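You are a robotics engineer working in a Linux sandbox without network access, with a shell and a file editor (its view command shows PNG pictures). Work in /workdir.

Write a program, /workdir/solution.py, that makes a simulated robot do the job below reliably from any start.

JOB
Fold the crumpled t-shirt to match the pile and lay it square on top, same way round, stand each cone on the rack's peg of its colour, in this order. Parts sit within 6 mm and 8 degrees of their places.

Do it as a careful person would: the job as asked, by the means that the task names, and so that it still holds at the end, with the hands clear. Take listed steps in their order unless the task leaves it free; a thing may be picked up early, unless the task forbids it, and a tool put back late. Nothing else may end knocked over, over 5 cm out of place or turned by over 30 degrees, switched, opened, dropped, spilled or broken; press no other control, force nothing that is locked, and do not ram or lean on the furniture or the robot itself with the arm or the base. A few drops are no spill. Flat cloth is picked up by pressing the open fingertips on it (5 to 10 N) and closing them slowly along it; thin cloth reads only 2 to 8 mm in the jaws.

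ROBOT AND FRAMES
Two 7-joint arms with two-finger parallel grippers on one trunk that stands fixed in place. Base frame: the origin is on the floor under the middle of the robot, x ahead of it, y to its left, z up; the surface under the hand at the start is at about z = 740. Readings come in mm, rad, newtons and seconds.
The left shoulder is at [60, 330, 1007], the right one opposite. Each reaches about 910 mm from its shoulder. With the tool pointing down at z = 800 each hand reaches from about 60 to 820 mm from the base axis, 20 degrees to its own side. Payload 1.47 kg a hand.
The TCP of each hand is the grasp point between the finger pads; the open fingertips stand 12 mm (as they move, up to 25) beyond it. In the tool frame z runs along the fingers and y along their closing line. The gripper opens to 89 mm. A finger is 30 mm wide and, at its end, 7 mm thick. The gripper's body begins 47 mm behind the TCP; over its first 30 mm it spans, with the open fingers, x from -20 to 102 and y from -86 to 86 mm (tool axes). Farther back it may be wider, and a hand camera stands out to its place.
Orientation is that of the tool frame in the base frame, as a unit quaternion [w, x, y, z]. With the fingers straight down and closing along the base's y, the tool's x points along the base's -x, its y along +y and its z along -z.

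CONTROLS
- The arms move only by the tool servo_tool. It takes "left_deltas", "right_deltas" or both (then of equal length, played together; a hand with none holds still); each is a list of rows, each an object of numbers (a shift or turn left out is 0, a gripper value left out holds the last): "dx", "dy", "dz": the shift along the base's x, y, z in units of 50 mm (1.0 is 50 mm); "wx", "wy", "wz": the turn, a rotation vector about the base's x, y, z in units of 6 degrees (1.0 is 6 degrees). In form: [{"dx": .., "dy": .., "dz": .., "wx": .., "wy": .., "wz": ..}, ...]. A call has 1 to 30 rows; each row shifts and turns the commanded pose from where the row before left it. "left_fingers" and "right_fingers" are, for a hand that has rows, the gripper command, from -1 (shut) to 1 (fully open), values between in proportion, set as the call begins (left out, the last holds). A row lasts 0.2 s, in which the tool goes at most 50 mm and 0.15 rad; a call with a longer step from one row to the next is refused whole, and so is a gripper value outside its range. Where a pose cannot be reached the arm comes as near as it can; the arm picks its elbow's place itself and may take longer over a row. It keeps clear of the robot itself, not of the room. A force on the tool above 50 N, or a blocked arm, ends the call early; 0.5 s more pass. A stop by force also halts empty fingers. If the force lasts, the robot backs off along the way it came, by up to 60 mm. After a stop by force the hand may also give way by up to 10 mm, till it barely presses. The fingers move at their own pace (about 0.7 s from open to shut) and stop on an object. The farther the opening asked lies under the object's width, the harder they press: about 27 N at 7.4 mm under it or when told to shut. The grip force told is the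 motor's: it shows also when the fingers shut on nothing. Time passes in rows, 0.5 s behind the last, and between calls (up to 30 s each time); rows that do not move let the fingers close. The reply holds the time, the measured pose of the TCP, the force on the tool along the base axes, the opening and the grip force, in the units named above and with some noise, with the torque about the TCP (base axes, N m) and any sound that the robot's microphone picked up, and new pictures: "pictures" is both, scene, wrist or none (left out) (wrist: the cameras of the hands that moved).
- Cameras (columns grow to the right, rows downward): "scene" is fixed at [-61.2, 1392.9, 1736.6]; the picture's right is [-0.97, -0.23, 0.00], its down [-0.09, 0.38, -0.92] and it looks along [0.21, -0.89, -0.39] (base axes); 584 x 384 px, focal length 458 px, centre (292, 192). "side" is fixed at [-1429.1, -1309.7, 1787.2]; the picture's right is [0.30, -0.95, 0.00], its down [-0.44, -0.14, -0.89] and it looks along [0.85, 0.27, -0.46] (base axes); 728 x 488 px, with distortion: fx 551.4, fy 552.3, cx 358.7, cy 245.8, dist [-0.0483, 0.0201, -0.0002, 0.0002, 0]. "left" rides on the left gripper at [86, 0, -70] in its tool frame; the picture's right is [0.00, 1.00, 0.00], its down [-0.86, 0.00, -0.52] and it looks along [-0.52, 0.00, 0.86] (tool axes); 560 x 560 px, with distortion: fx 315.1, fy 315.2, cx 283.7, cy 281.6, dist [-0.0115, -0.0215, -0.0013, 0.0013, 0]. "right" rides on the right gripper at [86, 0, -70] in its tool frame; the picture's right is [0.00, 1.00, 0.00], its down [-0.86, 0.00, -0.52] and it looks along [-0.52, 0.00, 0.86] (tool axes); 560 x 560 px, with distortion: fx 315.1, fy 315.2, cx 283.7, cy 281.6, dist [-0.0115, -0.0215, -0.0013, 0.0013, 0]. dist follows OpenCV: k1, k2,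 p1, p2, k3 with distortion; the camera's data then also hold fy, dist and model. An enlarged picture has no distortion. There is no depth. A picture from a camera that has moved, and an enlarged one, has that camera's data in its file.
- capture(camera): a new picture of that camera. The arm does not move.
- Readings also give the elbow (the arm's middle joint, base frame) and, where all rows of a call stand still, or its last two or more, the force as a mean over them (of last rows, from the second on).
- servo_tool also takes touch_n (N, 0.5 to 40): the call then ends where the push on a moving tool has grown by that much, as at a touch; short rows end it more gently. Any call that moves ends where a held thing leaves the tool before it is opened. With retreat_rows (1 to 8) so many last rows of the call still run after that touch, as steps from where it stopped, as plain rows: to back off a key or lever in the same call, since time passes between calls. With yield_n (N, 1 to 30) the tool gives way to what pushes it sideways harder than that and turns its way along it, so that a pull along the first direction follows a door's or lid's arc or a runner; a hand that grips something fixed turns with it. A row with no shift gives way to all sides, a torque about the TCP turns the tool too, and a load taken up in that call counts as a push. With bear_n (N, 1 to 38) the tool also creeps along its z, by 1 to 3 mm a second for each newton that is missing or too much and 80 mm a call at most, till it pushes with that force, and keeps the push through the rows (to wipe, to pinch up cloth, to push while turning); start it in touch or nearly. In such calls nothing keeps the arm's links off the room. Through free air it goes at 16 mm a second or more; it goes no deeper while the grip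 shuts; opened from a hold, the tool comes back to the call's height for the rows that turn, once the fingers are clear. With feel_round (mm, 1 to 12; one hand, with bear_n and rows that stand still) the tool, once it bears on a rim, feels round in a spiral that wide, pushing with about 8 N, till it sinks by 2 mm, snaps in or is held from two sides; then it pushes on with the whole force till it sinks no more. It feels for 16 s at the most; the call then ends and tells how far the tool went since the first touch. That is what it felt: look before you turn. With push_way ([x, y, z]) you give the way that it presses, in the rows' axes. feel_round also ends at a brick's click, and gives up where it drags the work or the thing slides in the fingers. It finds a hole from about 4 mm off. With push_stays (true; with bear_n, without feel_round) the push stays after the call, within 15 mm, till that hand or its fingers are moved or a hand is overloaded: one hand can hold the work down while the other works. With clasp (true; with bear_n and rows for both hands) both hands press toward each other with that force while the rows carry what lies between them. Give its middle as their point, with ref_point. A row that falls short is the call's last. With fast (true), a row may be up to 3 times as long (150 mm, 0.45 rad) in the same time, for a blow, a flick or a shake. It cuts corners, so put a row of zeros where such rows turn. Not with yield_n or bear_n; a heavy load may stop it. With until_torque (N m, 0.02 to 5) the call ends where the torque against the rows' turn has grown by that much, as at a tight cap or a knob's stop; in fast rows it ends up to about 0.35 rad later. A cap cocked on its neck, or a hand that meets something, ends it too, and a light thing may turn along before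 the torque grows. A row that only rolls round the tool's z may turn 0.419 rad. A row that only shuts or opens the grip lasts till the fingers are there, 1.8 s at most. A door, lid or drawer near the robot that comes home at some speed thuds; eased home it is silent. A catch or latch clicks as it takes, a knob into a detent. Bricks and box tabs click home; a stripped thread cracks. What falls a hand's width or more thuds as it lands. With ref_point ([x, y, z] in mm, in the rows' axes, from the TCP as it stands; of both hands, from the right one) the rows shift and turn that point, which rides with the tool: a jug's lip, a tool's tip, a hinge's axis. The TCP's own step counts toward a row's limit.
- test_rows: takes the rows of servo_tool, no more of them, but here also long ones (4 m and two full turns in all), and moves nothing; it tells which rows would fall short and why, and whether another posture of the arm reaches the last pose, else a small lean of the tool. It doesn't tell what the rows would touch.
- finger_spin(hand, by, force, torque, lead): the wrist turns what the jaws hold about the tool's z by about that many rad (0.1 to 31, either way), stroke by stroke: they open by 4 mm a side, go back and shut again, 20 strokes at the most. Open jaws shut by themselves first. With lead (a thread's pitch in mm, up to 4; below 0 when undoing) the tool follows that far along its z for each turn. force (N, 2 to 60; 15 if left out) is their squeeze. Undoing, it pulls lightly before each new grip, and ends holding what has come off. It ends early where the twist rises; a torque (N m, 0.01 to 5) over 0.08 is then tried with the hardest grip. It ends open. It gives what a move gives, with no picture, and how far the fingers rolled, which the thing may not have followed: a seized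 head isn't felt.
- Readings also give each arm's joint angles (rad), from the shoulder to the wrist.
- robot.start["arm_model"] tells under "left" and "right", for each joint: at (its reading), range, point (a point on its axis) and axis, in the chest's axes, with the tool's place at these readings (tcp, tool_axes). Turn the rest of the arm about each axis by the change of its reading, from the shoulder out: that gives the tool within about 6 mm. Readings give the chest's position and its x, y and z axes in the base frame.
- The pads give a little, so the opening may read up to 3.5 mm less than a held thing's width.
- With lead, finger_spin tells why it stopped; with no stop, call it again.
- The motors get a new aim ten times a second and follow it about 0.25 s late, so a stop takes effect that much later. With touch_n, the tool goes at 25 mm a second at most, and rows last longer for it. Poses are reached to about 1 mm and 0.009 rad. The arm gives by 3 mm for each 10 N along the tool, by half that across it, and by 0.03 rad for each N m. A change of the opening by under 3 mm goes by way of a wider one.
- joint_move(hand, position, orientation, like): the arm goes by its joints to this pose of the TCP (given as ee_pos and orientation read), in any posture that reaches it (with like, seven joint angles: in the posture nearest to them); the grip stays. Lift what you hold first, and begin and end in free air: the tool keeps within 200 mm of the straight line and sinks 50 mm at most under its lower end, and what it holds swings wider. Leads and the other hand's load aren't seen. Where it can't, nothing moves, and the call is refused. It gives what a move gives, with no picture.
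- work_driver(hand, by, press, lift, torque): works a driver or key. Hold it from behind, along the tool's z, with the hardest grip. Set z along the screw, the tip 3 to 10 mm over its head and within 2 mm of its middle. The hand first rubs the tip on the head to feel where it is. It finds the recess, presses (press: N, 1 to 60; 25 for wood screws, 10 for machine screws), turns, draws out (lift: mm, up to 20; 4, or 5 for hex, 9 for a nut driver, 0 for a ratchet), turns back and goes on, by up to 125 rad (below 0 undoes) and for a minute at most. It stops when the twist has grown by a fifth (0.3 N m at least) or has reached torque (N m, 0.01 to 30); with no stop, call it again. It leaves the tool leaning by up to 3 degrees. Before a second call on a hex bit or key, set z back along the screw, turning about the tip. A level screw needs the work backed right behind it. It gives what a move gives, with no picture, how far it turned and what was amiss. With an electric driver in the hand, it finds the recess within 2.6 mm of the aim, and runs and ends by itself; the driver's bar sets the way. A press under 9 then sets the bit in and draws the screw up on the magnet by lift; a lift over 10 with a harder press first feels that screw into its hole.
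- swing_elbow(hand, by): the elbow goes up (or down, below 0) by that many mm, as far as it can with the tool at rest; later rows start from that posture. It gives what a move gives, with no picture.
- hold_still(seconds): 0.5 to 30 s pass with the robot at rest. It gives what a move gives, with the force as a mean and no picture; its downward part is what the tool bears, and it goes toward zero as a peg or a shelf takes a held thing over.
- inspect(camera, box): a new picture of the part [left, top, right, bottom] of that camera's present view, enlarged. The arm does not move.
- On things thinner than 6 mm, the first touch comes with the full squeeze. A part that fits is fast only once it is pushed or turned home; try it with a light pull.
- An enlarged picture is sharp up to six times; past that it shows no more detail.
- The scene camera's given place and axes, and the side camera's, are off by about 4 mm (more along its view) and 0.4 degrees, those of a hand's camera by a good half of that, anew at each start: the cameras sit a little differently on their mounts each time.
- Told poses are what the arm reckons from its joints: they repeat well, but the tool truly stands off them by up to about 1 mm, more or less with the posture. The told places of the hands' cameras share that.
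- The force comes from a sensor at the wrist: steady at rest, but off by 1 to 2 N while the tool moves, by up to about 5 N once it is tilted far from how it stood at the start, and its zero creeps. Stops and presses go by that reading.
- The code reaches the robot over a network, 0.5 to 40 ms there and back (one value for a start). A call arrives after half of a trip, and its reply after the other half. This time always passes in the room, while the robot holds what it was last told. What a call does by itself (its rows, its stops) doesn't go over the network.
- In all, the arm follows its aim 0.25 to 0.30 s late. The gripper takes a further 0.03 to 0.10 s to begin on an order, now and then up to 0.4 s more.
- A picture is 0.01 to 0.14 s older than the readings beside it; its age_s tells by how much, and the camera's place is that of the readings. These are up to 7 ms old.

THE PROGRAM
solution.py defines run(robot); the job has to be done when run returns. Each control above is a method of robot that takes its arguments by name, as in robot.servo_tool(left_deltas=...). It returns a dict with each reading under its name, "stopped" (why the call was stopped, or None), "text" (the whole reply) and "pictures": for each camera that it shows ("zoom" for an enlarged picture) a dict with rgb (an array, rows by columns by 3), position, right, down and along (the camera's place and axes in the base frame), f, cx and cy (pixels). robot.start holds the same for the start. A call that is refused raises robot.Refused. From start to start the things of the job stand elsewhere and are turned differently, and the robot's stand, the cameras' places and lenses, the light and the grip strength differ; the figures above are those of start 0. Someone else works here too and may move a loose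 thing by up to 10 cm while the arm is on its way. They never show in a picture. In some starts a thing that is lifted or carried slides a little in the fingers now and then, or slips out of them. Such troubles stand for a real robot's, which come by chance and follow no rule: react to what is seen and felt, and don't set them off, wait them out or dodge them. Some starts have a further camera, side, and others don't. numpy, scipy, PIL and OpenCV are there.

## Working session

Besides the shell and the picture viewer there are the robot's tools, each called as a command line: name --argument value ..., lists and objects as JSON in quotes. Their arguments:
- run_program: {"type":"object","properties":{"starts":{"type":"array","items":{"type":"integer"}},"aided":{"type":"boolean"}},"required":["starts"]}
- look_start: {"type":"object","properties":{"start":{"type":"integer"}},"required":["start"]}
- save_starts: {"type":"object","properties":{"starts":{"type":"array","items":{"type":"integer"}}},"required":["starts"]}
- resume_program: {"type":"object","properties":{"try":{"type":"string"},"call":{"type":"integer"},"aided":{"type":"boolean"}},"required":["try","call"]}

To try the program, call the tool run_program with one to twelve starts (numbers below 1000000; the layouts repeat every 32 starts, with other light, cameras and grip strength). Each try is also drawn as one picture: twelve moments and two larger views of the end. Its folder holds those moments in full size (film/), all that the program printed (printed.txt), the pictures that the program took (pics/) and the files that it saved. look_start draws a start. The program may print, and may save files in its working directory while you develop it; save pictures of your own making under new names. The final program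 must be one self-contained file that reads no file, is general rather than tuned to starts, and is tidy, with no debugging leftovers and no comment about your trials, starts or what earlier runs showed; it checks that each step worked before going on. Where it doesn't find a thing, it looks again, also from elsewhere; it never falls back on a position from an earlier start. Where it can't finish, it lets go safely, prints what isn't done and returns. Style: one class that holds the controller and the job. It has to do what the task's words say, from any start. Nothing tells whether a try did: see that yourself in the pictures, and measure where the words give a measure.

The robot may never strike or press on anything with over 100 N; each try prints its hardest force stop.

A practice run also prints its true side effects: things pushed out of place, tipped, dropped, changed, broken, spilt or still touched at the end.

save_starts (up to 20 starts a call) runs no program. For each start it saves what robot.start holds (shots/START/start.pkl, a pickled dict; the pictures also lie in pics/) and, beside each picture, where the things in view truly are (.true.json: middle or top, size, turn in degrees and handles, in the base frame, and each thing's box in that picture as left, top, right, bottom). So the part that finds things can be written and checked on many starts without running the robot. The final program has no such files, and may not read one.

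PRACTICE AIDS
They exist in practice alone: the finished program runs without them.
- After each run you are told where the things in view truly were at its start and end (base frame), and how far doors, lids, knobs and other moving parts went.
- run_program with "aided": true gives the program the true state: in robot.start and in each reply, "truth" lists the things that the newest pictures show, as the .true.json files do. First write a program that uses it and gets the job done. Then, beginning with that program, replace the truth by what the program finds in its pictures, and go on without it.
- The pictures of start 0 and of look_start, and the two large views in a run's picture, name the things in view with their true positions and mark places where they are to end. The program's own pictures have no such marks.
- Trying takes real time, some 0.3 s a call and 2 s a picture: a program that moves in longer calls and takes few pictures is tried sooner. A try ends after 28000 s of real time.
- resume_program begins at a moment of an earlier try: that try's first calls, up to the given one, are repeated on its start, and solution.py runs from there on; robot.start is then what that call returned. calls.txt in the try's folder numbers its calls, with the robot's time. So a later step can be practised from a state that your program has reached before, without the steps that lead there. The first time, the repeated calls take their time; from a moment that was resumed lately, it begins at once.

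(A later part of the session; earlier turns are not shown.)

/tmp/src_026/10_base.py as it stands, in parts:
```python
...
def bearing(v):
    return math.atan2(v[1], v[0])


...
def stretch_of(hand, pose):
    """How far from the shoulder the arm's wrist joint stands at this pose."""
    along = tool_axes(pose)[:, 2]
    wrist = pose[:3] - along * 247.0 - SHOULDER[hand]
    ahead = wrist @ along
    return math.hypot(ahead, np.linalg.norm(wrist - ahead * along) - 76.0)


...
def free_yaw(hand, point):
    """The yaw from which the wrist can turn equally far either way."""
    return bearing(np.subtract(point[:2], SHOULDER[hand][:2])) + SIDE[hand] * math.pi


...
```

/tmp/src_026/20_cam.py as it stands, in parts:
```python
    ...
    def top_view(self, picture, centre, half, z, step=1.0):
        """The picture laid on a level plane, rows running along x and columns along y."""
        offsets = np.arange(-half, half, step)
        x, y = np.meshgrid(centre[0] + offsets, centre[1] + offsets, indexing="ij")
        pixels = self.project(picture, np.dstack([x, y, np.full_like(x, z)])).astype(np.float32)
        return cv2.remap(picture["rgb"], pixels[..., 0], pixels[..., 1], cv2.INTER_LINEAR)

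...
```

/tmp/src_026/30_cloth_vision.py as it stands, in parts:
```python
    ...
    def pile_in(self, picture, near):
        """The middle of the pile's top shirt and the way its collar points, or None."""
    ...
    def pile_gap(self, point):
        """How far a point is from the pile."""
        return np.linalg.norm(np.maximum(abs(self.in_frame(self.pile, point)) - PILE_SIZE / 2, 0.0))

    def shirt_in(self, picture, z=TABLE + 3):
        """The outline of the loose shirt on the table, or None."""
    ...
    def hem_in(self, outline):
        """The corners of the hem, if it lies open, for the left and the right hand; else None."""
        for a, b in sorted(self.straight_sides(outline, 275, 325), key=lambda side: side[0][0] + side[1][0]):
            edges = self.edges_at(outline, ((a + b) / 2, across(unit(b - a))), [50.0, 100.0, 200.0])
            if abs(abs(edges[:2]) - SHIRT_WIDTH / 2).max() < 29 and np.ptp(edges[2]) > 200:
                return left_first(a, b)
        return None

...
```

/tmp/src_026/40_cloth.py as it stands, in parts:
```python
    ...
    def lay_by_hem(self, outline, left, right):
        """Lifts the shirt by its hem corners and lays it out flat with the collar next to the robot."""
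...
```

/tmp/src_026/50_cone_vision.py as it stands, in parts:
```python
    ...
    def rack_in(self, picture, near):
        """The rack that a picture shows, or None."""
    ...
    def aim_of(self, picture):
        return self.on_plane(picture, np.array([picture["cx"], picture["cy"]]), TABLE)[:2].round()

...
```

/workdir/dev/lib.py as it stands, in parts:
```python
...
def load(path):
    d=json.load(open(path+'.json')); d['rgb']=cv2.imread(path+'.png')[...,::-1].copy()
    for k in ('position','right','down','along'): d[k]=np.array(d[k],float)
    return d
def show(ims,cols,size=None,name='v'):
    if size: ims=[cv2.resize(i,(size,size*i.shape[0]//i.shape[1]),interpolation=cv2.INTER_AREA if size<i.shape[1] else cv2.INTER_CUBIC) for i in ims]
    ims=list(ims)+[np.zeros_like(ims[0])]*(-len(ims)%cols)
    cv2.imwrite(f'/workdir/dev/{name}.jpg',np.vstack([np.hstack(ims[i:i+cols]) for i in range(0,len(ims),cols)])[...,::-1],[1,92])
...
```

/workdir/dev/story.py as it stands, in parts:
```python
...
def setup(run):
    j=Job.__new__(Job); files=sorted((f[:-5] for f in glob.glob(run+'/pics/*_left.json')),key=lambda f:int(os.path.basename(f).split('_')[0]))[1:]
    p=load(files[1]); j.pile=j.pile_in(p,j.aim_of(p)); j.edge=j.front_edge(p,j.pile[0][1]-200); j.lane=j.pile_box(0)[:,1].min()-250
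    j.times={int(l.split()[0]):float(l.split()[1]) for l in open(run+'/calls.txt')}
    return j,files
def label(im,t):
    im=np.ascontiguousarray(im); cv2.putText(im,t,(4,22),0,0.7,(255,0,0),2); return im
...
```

View /workdir/dev/v.jpg

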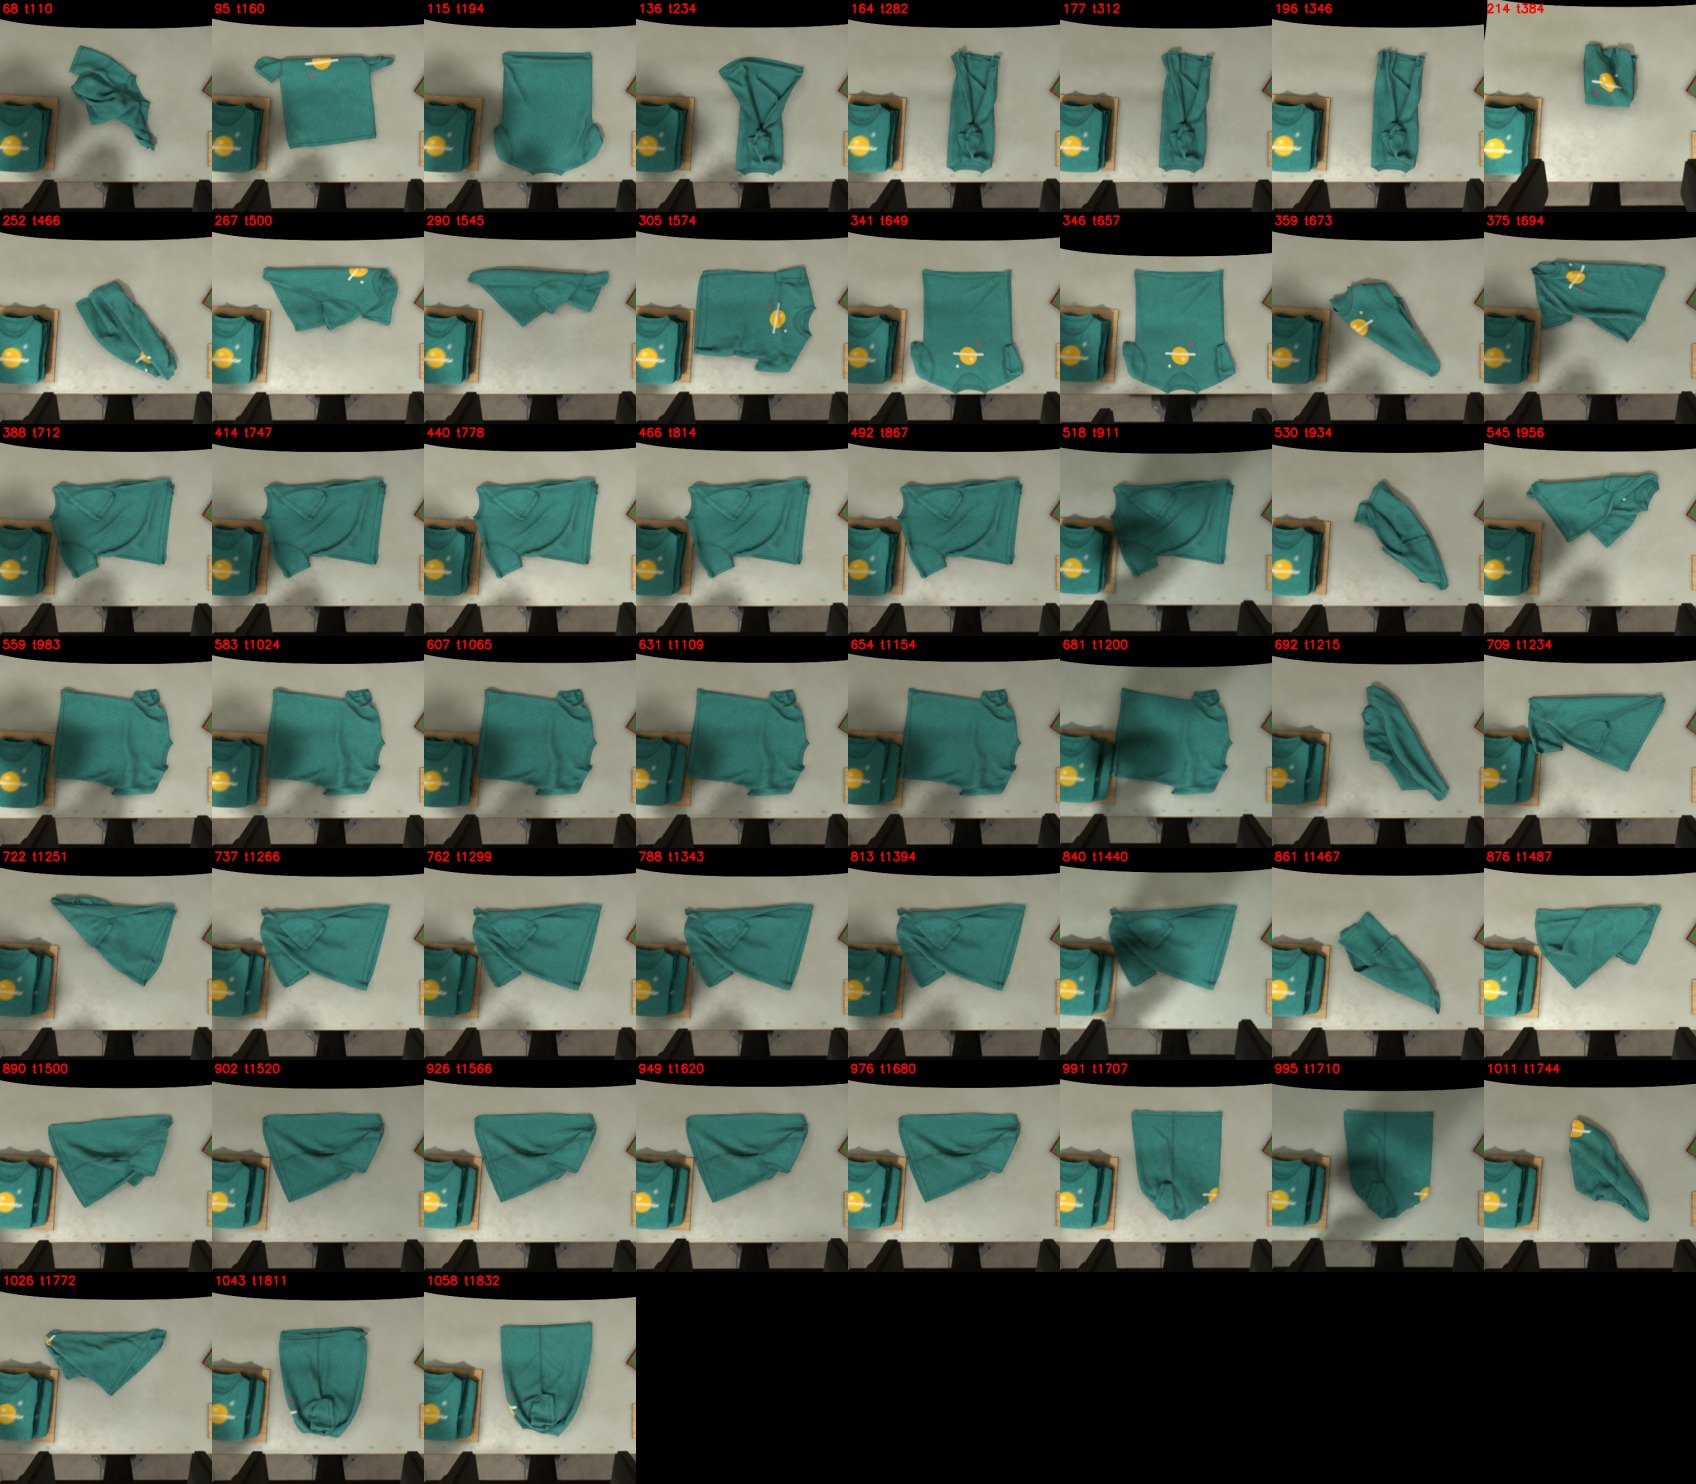

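```bash
cd /workdir && cat > /tmp/t9.py <<'EOF'
__name__='x'
exec(open('dev/story.py').read())
np.set_printoptions(precision=2,suppress=True,linewidth=200)
run='runs/026_start195'; j,files=setup(run); j.far_lane=j.lane
class Stop(Exception): pass
def take(poses,*a):
    for h,p in poses.items(): print('   ',h,p,'stretch %.0f'%stretch_of(h,p),'yaw-free %.2f'%(p[3]-free_yaw(h,p)),'pilegap %.0f'%j.pile_gap(p[:2]))
    raise Stop
j.take=take
for n in ('095','305','388','559','737','902','976'):
    p=load(f'{run}/pics/{n}_right'); o=j.shirt_in(p); hem=j.hem_in(o); print(n,hem)
    try: j.lay_by_hem(o,*hem)
    except Stop: pass
ims=[cv2.imread(f'{run}/film/{n}.png')[...,::-1] for n in ('07_805s','08_994s','10_1596s','06_652s')]
print(ims[0].shape); show(ims,2,800)
EOF
python3 /tmp/t9.py; sed -n '370,400p' runs/026_start195/calls.txt | tr '\n' ';'
```

```text
095 [array([417.95, 138.66]), array([ 456.42, -164.95])]
    left [428.89 123.92 767.82   4.84   0.    -0.  ] stretch 347 yaw-free 2.21 pilegap 111
    right [ 463.34 -147.95  767.82   -4.59   -0.      0.  ] stretch 367 yaw-free -1.87 pilegap 382
305 [array([443.98, 212.93]), array([734.1 , 177.35])]
    left [458.77 202.04 767.82   3.02  -0.     0.  ] stretch 343 yaw-free 0.19 pilegap 32
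    right [710.21 170.51 769.34  -3.16   0.75  -0.02] stretch 636 yaw-free -0.68 pilegap 141
388 [array([ 726.38, -204.06]), array([ 448.23, -165.39])]
    left [ 704.92 -191.99  769.34    3.      0.74   -0.1 ] stretch 634 yaw-free 0.54 pilegap 440
    right [ 465.32 -158.68  767.82   -3.28   -0.      0.  ] stretch 364 yaw-free -0.54 pilegap 393
559 [array([445.04, 224.81]), array([755.38, 198.49])]
    left [460.22 214.49 767.82   3.06  -0.     0.  ] stretch 341 yaw-free 0.20 pilegap 20
    right [730.23 189.03 768.39  -2.93   0.83   0.18] stretch 637 yaw-free -0.44 pilegap 153
737 [array([ 739.21, -214.01]), array([ 439.54, -131.1 ])]
    left [ 718.67 -198.98  768.9     2.87    0.77   -0.21] stretch 636 yaw-free 0.41 pilegap 451
    right [ 457.36 -126.69  767.82   -3.41   -0.      0.  ] stretch 370 yaw-free -0.74 pilegap 361
902 [array([441.15, 141.83]), array([737.  , 236.03])]
    left [459.12 138.11 767.82   3.45  -0.    -0.  ] stretch 367 yaw-free 0.76 pilegap 96
    right [715.82 218.85 767.83  -2.73   0.83   0.36] stretch 635 yaw-free -0.29 pilegap 134
976 [array([736.67, 236.1 ]), array([441.05, 141.31])]
    left [724.18 222.64 767.82   3.45  -0.    -0.  ] stretch 597 yaw-free 0.47 pilegap 142
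    right [459.03 137.62 767.82  -2.83  -0.    -0.  ] stretch 539 yaw-free -0.55 pilegap 96
(400, 640, 3)
370 689.3 s servo_tool;371 690.4 s servo_tool;372 691.2 s servo_tool;373 692.1 s servo_tool;374 693.3 s servo_tool;375 694.4 s servo_tool;376 695.6 s servo_tool;377 696.3 s servo_tool;378 697.2 s servo_tool;379 698.4 s servo_tool;380 699.6 s servo_tool;381 700.7 s servo_tool;382 701.9 s servo_tool;383 704.0 s servo_tool;384 706.6 s servo_tool;385 708.3 s servo_tool;386 708.3 s capture;387 711.9 s servo_tool;388 712.8 s swing_elbow;389 714.3 s servo_tool;390 715.3 s joint_move;391 716.4 s servo_tool;392 717.3 s servo_tool;393 718.5 s servo_tool;394 719.6 s servo_tool;395 720.8 s servo_tool;396 721.5 s servo_tool;397 722.5 s servo_tool;398 723.6 s servo_tool;399 724.8 s servo_tool;400 725.9 s servo_tool;
```

View /workdir/dev/v.jpg

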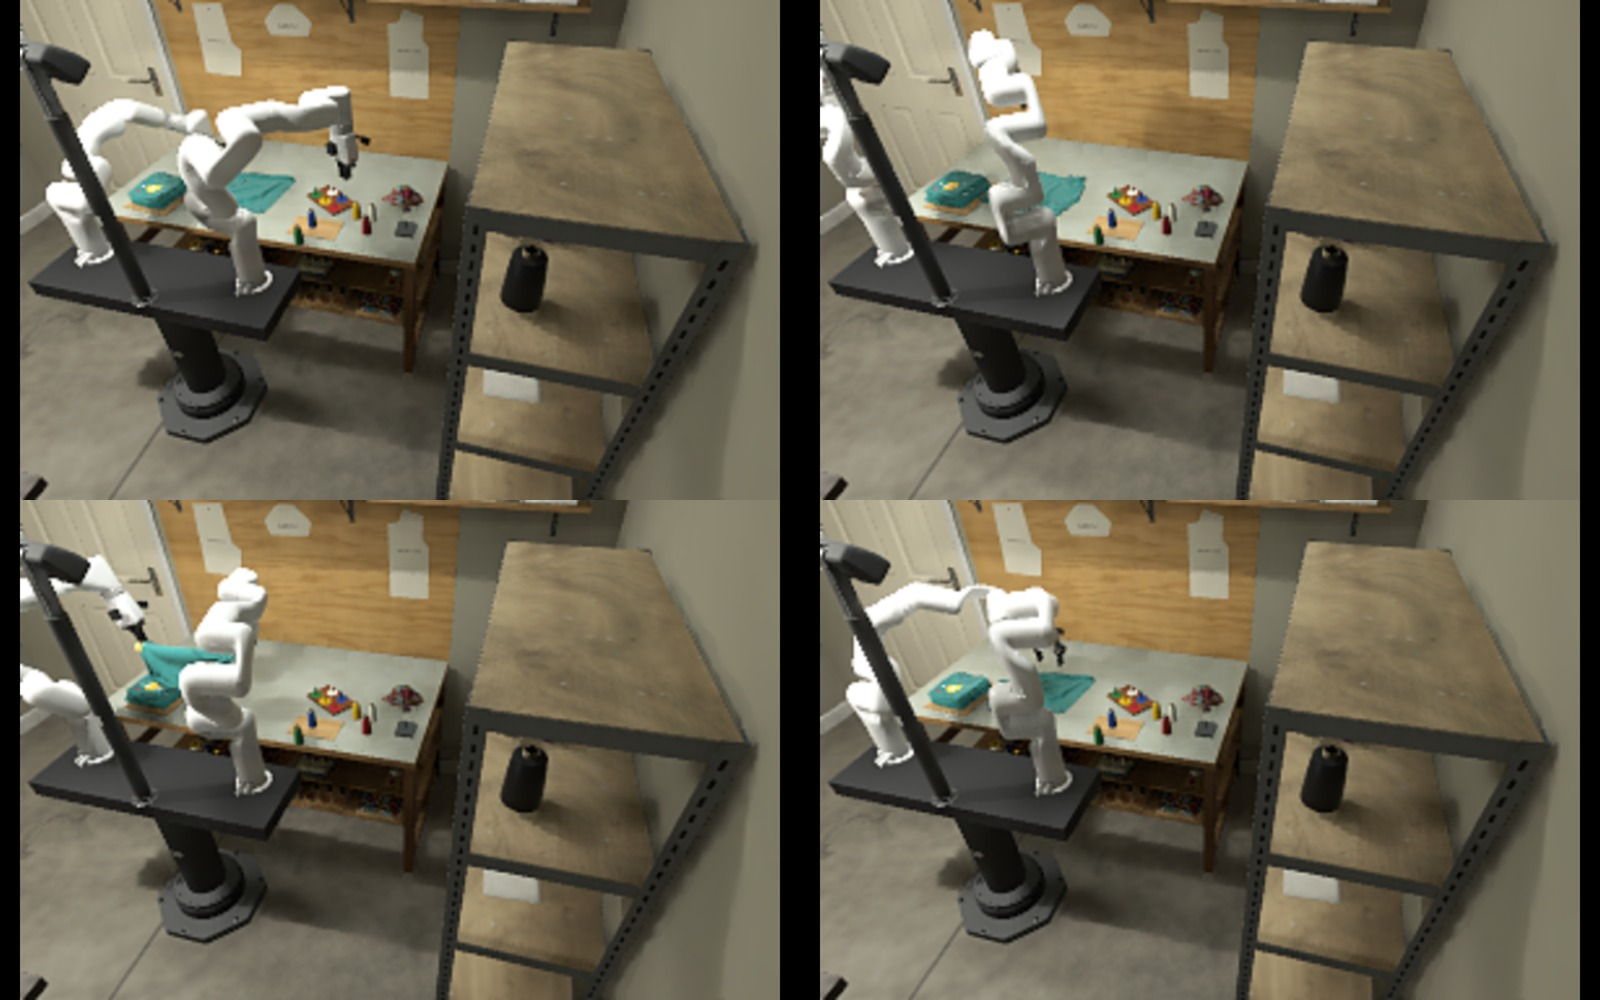

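```bash
cd /workdir && python3 dev/story.py story runs/026_start193 212 60 1060; cp dev/v.jpg dev/v1.jpg; python3 dev/story.py story runs/026_start213 240 20 1060 all
```

```text
41 (array([357.80715942, 468.88275146]), array([0.99343223, 0.11442206])) 200.39999999999998 111.90207996522588
17 (array([423.48529053, 486.36709595]), array([0.97011272, 0.2426547 ])) 254.60000000000002 116.90748073236068
```

View /workdir/dev/v1.jpg

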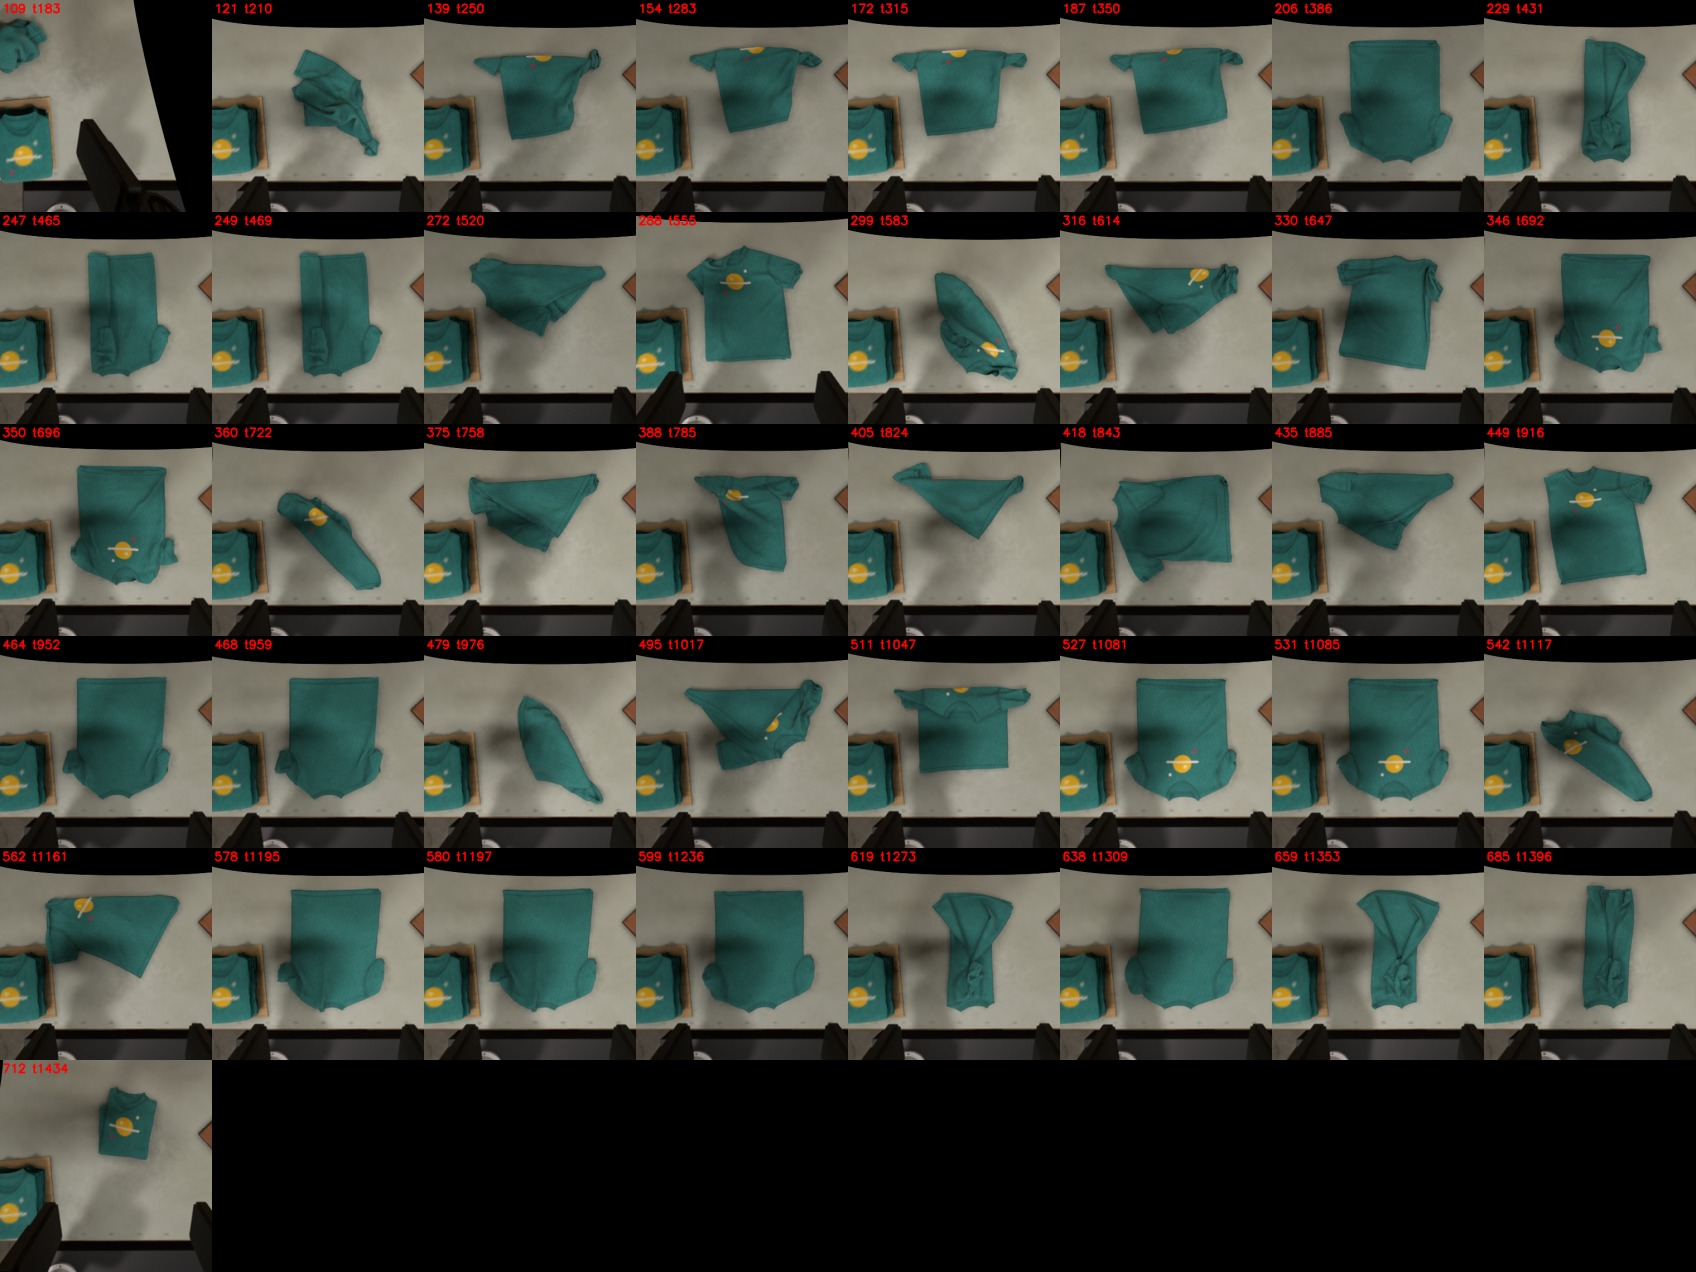

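View /workdir/dev/v.jpg

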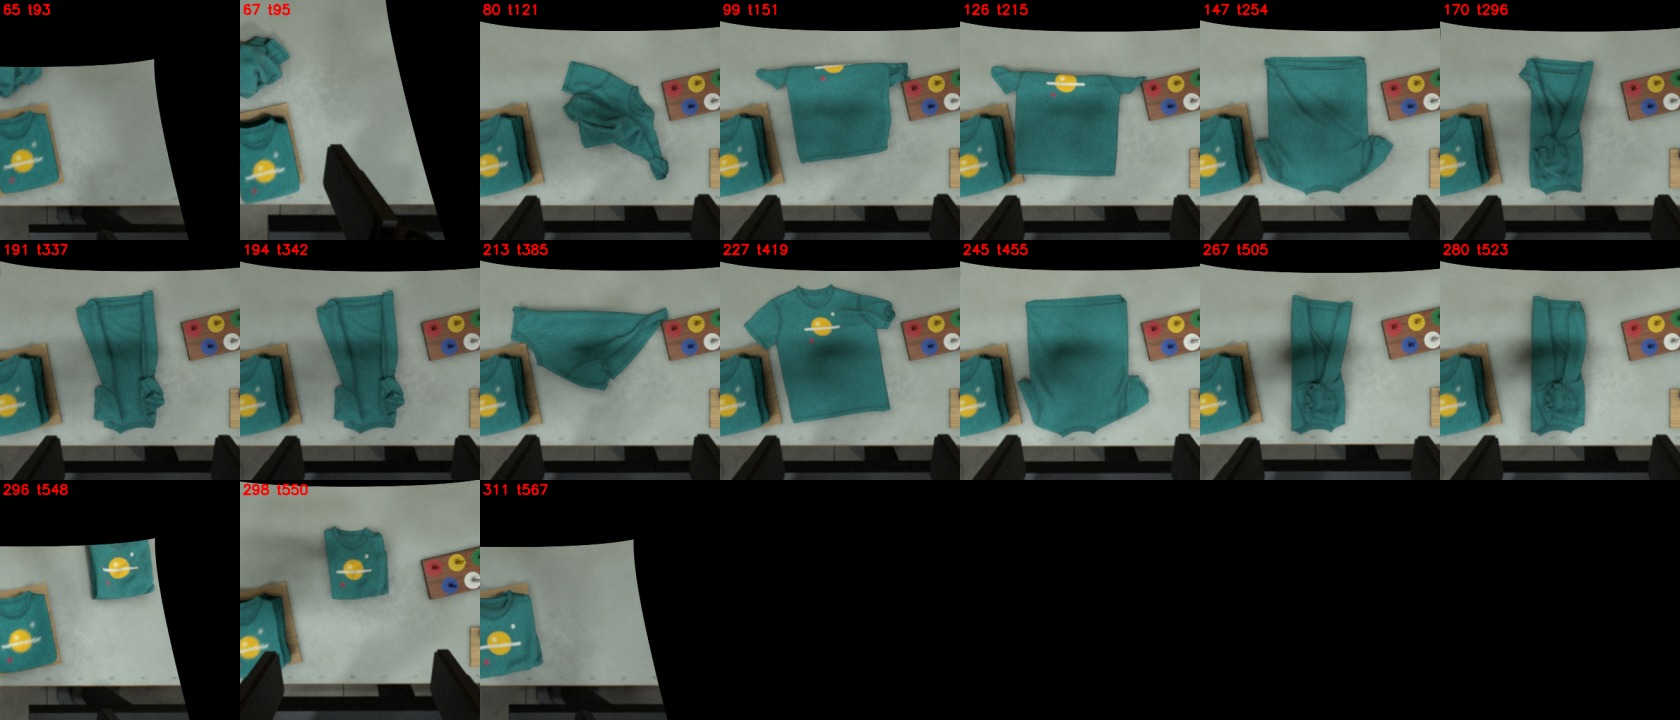

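```bash
cd /workdir && cat > /tmp/t10.py <<'EOF'
__name__='x'
exec(open('dev/story.py').read())
rows=[]
for s in (208,199,223,212,218,220,215,217,198):
    run='runs/026_start%d'%s; j,files=setup(run); ims=[]
    for f in sorted((f[:-5] for f in glob.glob(run+'/pics/*t.json')),key=lambda f:int(os.path.basename(f).split('_')[0]))[4:]:
        n=int(os.path.basename(f).split('_')[0]); p=load(f)
        if p['position'][2]<1200 or p['position'][1]<j.lane-150 or abs(j.aim_of(p)[1]-j.pile[0][1])<150: continue
        ims.append(label(j.top_view(p,np.array([j.edge+270,j.lane+10]).round(),290,743,2.0)[::-1,::-1],'%d:%d t%d'%(s,n,j.times[n])))
    rows+=ims[1:]
show(rows,10,185)
run='runs/026_start213'; j,files=setup(run)
for f in files:
    p=load(f); q=j.pile_in(p,j.pile[0].round()); r=j.rack_in(p,np.array([600.,-130]))
    print(os.path.basename(f),q and (q[0].round(),round(bearing(q[1]),3)),r is not None and r.round(1))
EOF
python3 /tmp/t10.py; sed -n '92,142p' runs/026_start213/calls.txt | sed 's/servo_tool//' | tr '\n' ';'
```

```text
002_left (array([428., 480.]), 0.25) False
004_left (array([423., 486.]), 0.245) False
065_left (array([423., 486.]), 0.254) False
067_left (array([437., 487.]), 0.258) False
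080_left (array([427., 472.]), 0.158) [ 604.6 -131.   493.5]
099_left (array([426., 472.]), 0.16) [ 604.6 -130.7  493.7]
126_left (array([426., 472.]), 0.16) [ 604.6 -129.1  493.6]
147_left (array([427., 477.]), 0.14) [ 604.5 -129.3  493.5]
170_left (array([427., 475.]), 0.136) [ 604.3 -129.2  493.5]
191_left (array([427., 476.]), 0.136) [ 604.4 -129.6  493.5]
194_left (array([427., 475.]), 0.136) [ 604.4 -129.6  493.4]
213_left (array([427., 477.]), 0.163) [ 604.3 -130.   493.7]
227_left (array([427., 476.]), 0.155) [ 604.6 -129.9  493.7]
245_left (array([425., 475.]), 0.136) [ 603.  -129.6  493.8]
267_left (array([430., 475.]), 0.167) [ 609.3 -131.3  494.2]
280_left (array([427., 477.]), 0.172) [ 604.2 -130.1  493.7]
296_left (array([423., 492.]), 0.22) False
298_left (array([433., 476.]), 0.237) [ 610.3 -130.4  494.2]
311_left (array([419., 491.]), 0.196) False
92 138.1 s ;93 142.6 s ;94 143.8 s ;95 144.9 s ;96 146.1 s ;97 147.2 s ;98 148.3 s ;99 151.5 s ;100 153.5 s ;101 155.2 s ;102 157.3 s ;103 160.2 s ;104 160.2 s capture;105 163.4 s ;106 167.3 s joint_move;107 168.4 s ;108 173.6 s ;109 174.9 s ;110 180.5 s ;111 181.6 s ;112 188.9 s ;113 190.1 s ;114 191.2 s ;115 192.3 s ;116 193.5 s ;117 197.2 s ;118 198.2 s ;119 201.0 s ;120 204.2 s ;121 206.5 s ;122 206.5 s capture;123 208.3 s ;124 209.4 s ;125 214.1 s ;126 215.5 s ;127 217.2 s ;128 218.3 s ;129 220.8 s ;130 222.0 s ;131 223.9 s ;132 226.2 s ;133 227.9 s ;134 228.9 s ;135 234.4 s ;136 235.6 s ;137 238.7 s ;138 239.9 s ;139 241.9 s ;140 244.8 s ;141 246.6 s ;142 246.6 s capture;
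```

View /workdir/dev/v.jpg

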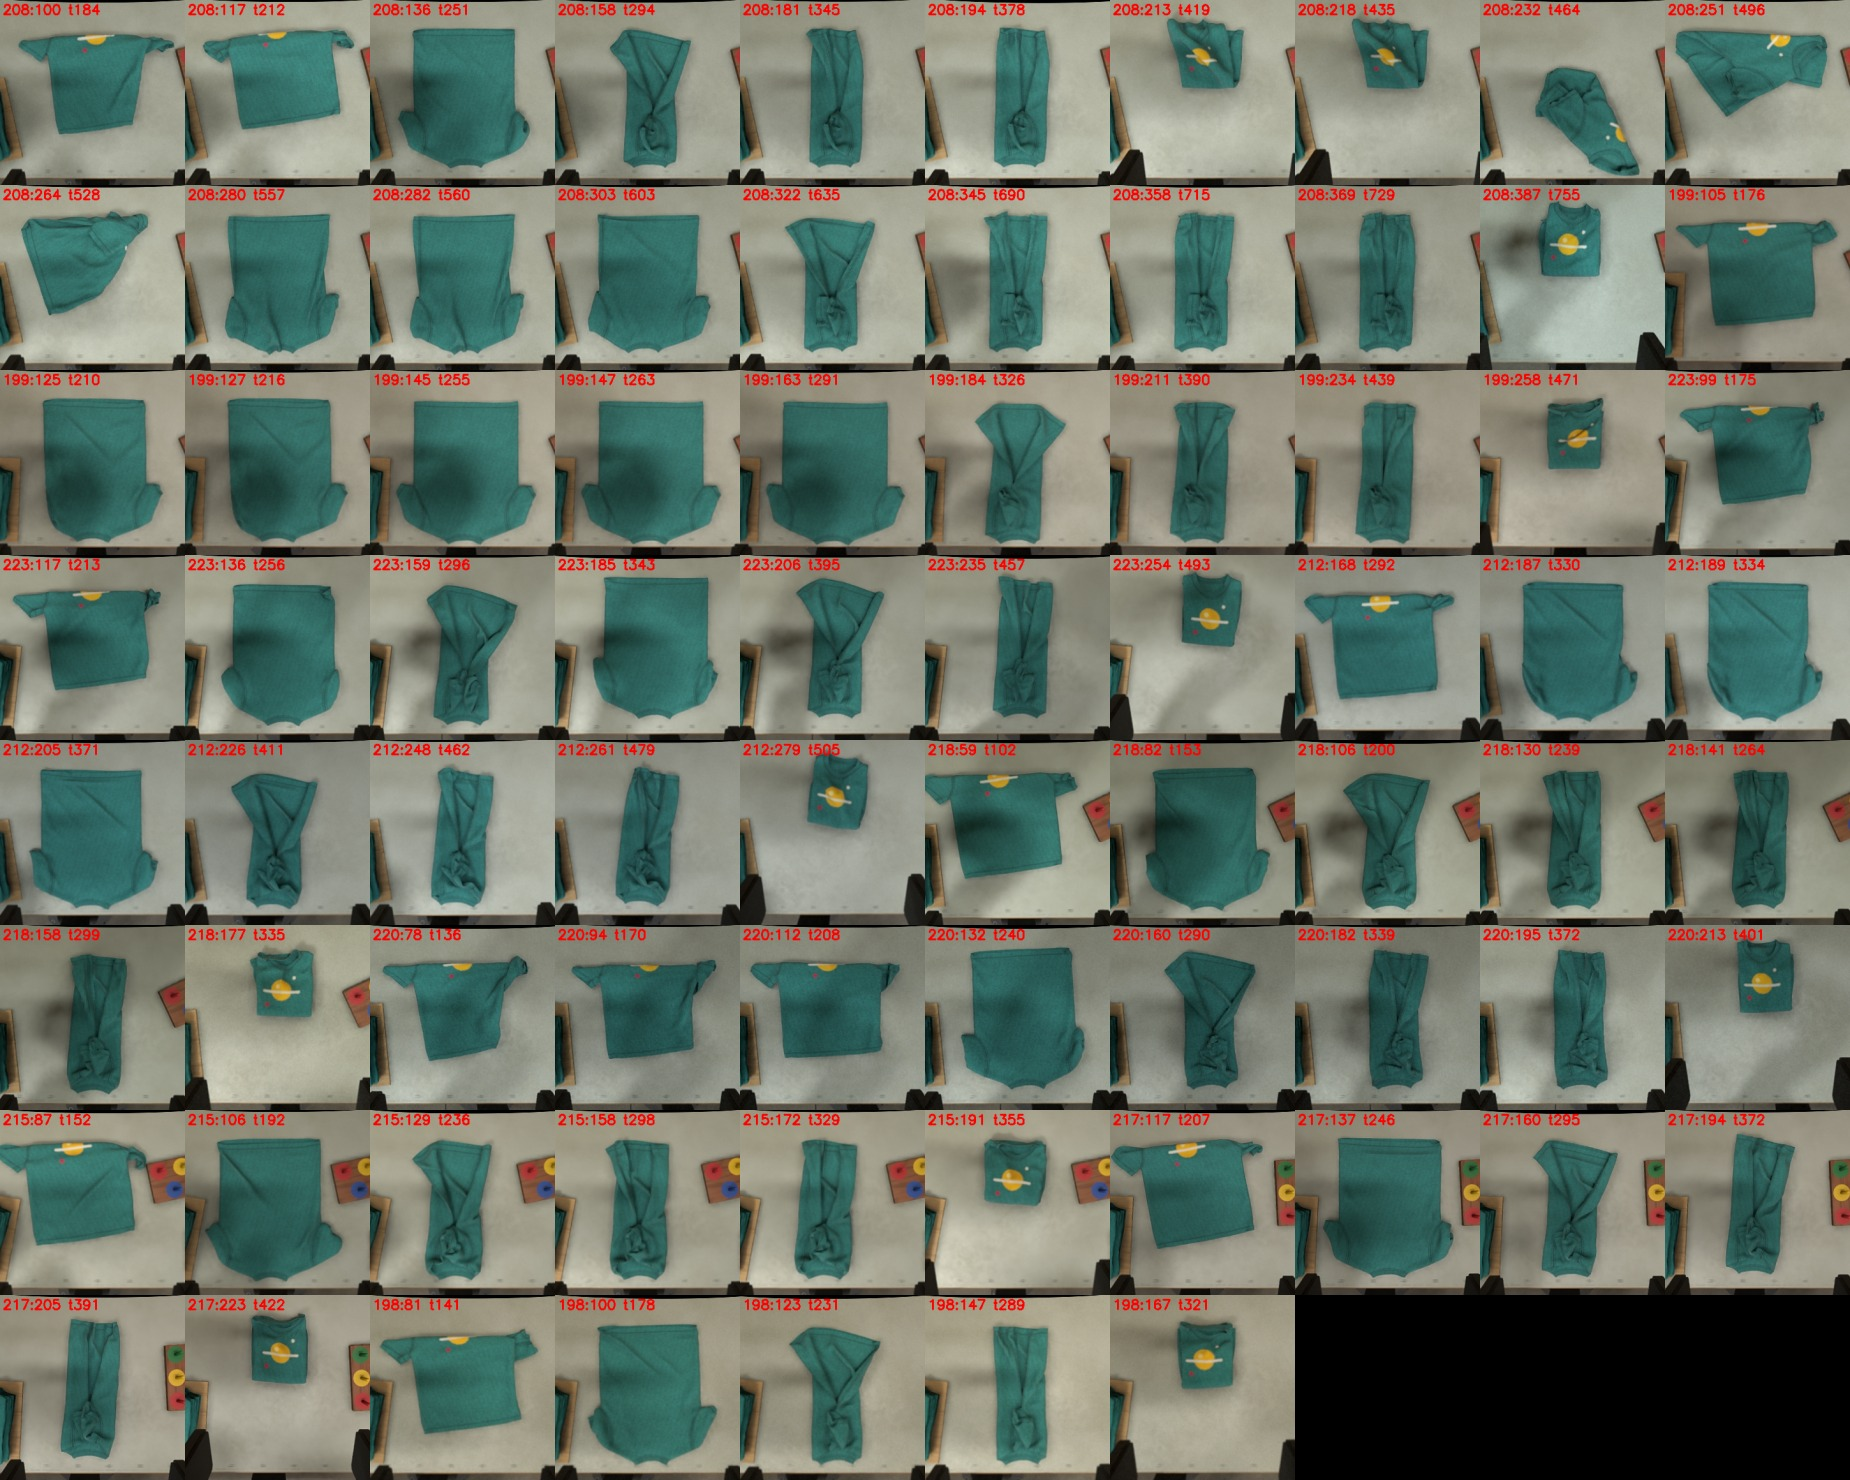

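```bash
cd /workdir && cat > /tmp/t11.py <<'EOF'
__name__='x'
exec(open('dev/story.py').read())
ims=[]
for s,a,b in ((193,740,900),(213,312,450)):
    run='runs/026_start%d'%s
    fs=sorted((f[:-5] for f in glob.glob(run+'/pics/*t.json')),key=lambda f:int(os.path.basename(f).split('_')[0]))[2:]
    caps=[l.split() for l in open(run+'/calls.txt') if 'capture' in l]
    print(s,len(fs),len(caps),[(os.path.basename(f)[:3],c[0]) for f,c in zip(fs,caps)][10:30])
    for f,c in zip(fs,caps):
        n=int(os.path.basename(f).split('_')[0])
        if a<=n<=b: ims.append(label(load(f)['rgb'][::-1,::-1],'%d:%d t%s'%(s,n,c[1])))
show(ims,9,205)
EOF
python3 /tmp/t11.py
```

```text
193 91 91 [('041', '34'), ('044', '36'), ('046', '38'), ('064', '52'), ('067', '54'), ('086', '69'), ('088', '71'), ('105', '85'), ('107', '87'), ('109', '89'), ('121', '99'), ('139', '113'), ('154', '126'), ('172', '141'), ('187', '155'), ('206', '172'), ('229', '192'), ('247', '209'), ('249', '211'), ('272', '232')]
213 50 50 [('040', '34'), ('043', '36'), ('045', '38'), ('062', '52'), ('065', '54'), ('067', '56'), ('080', '66'), ('099', '82'), ('126', '104'), ('147', '122'), ('170', '142'), ('191', '161'), ('194', '163'), ('213', '180'), ('227', '193'), ('245', '209'), ('267', '229'), ('280', '241'), ('296', '255'), ('298', '257')]
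```

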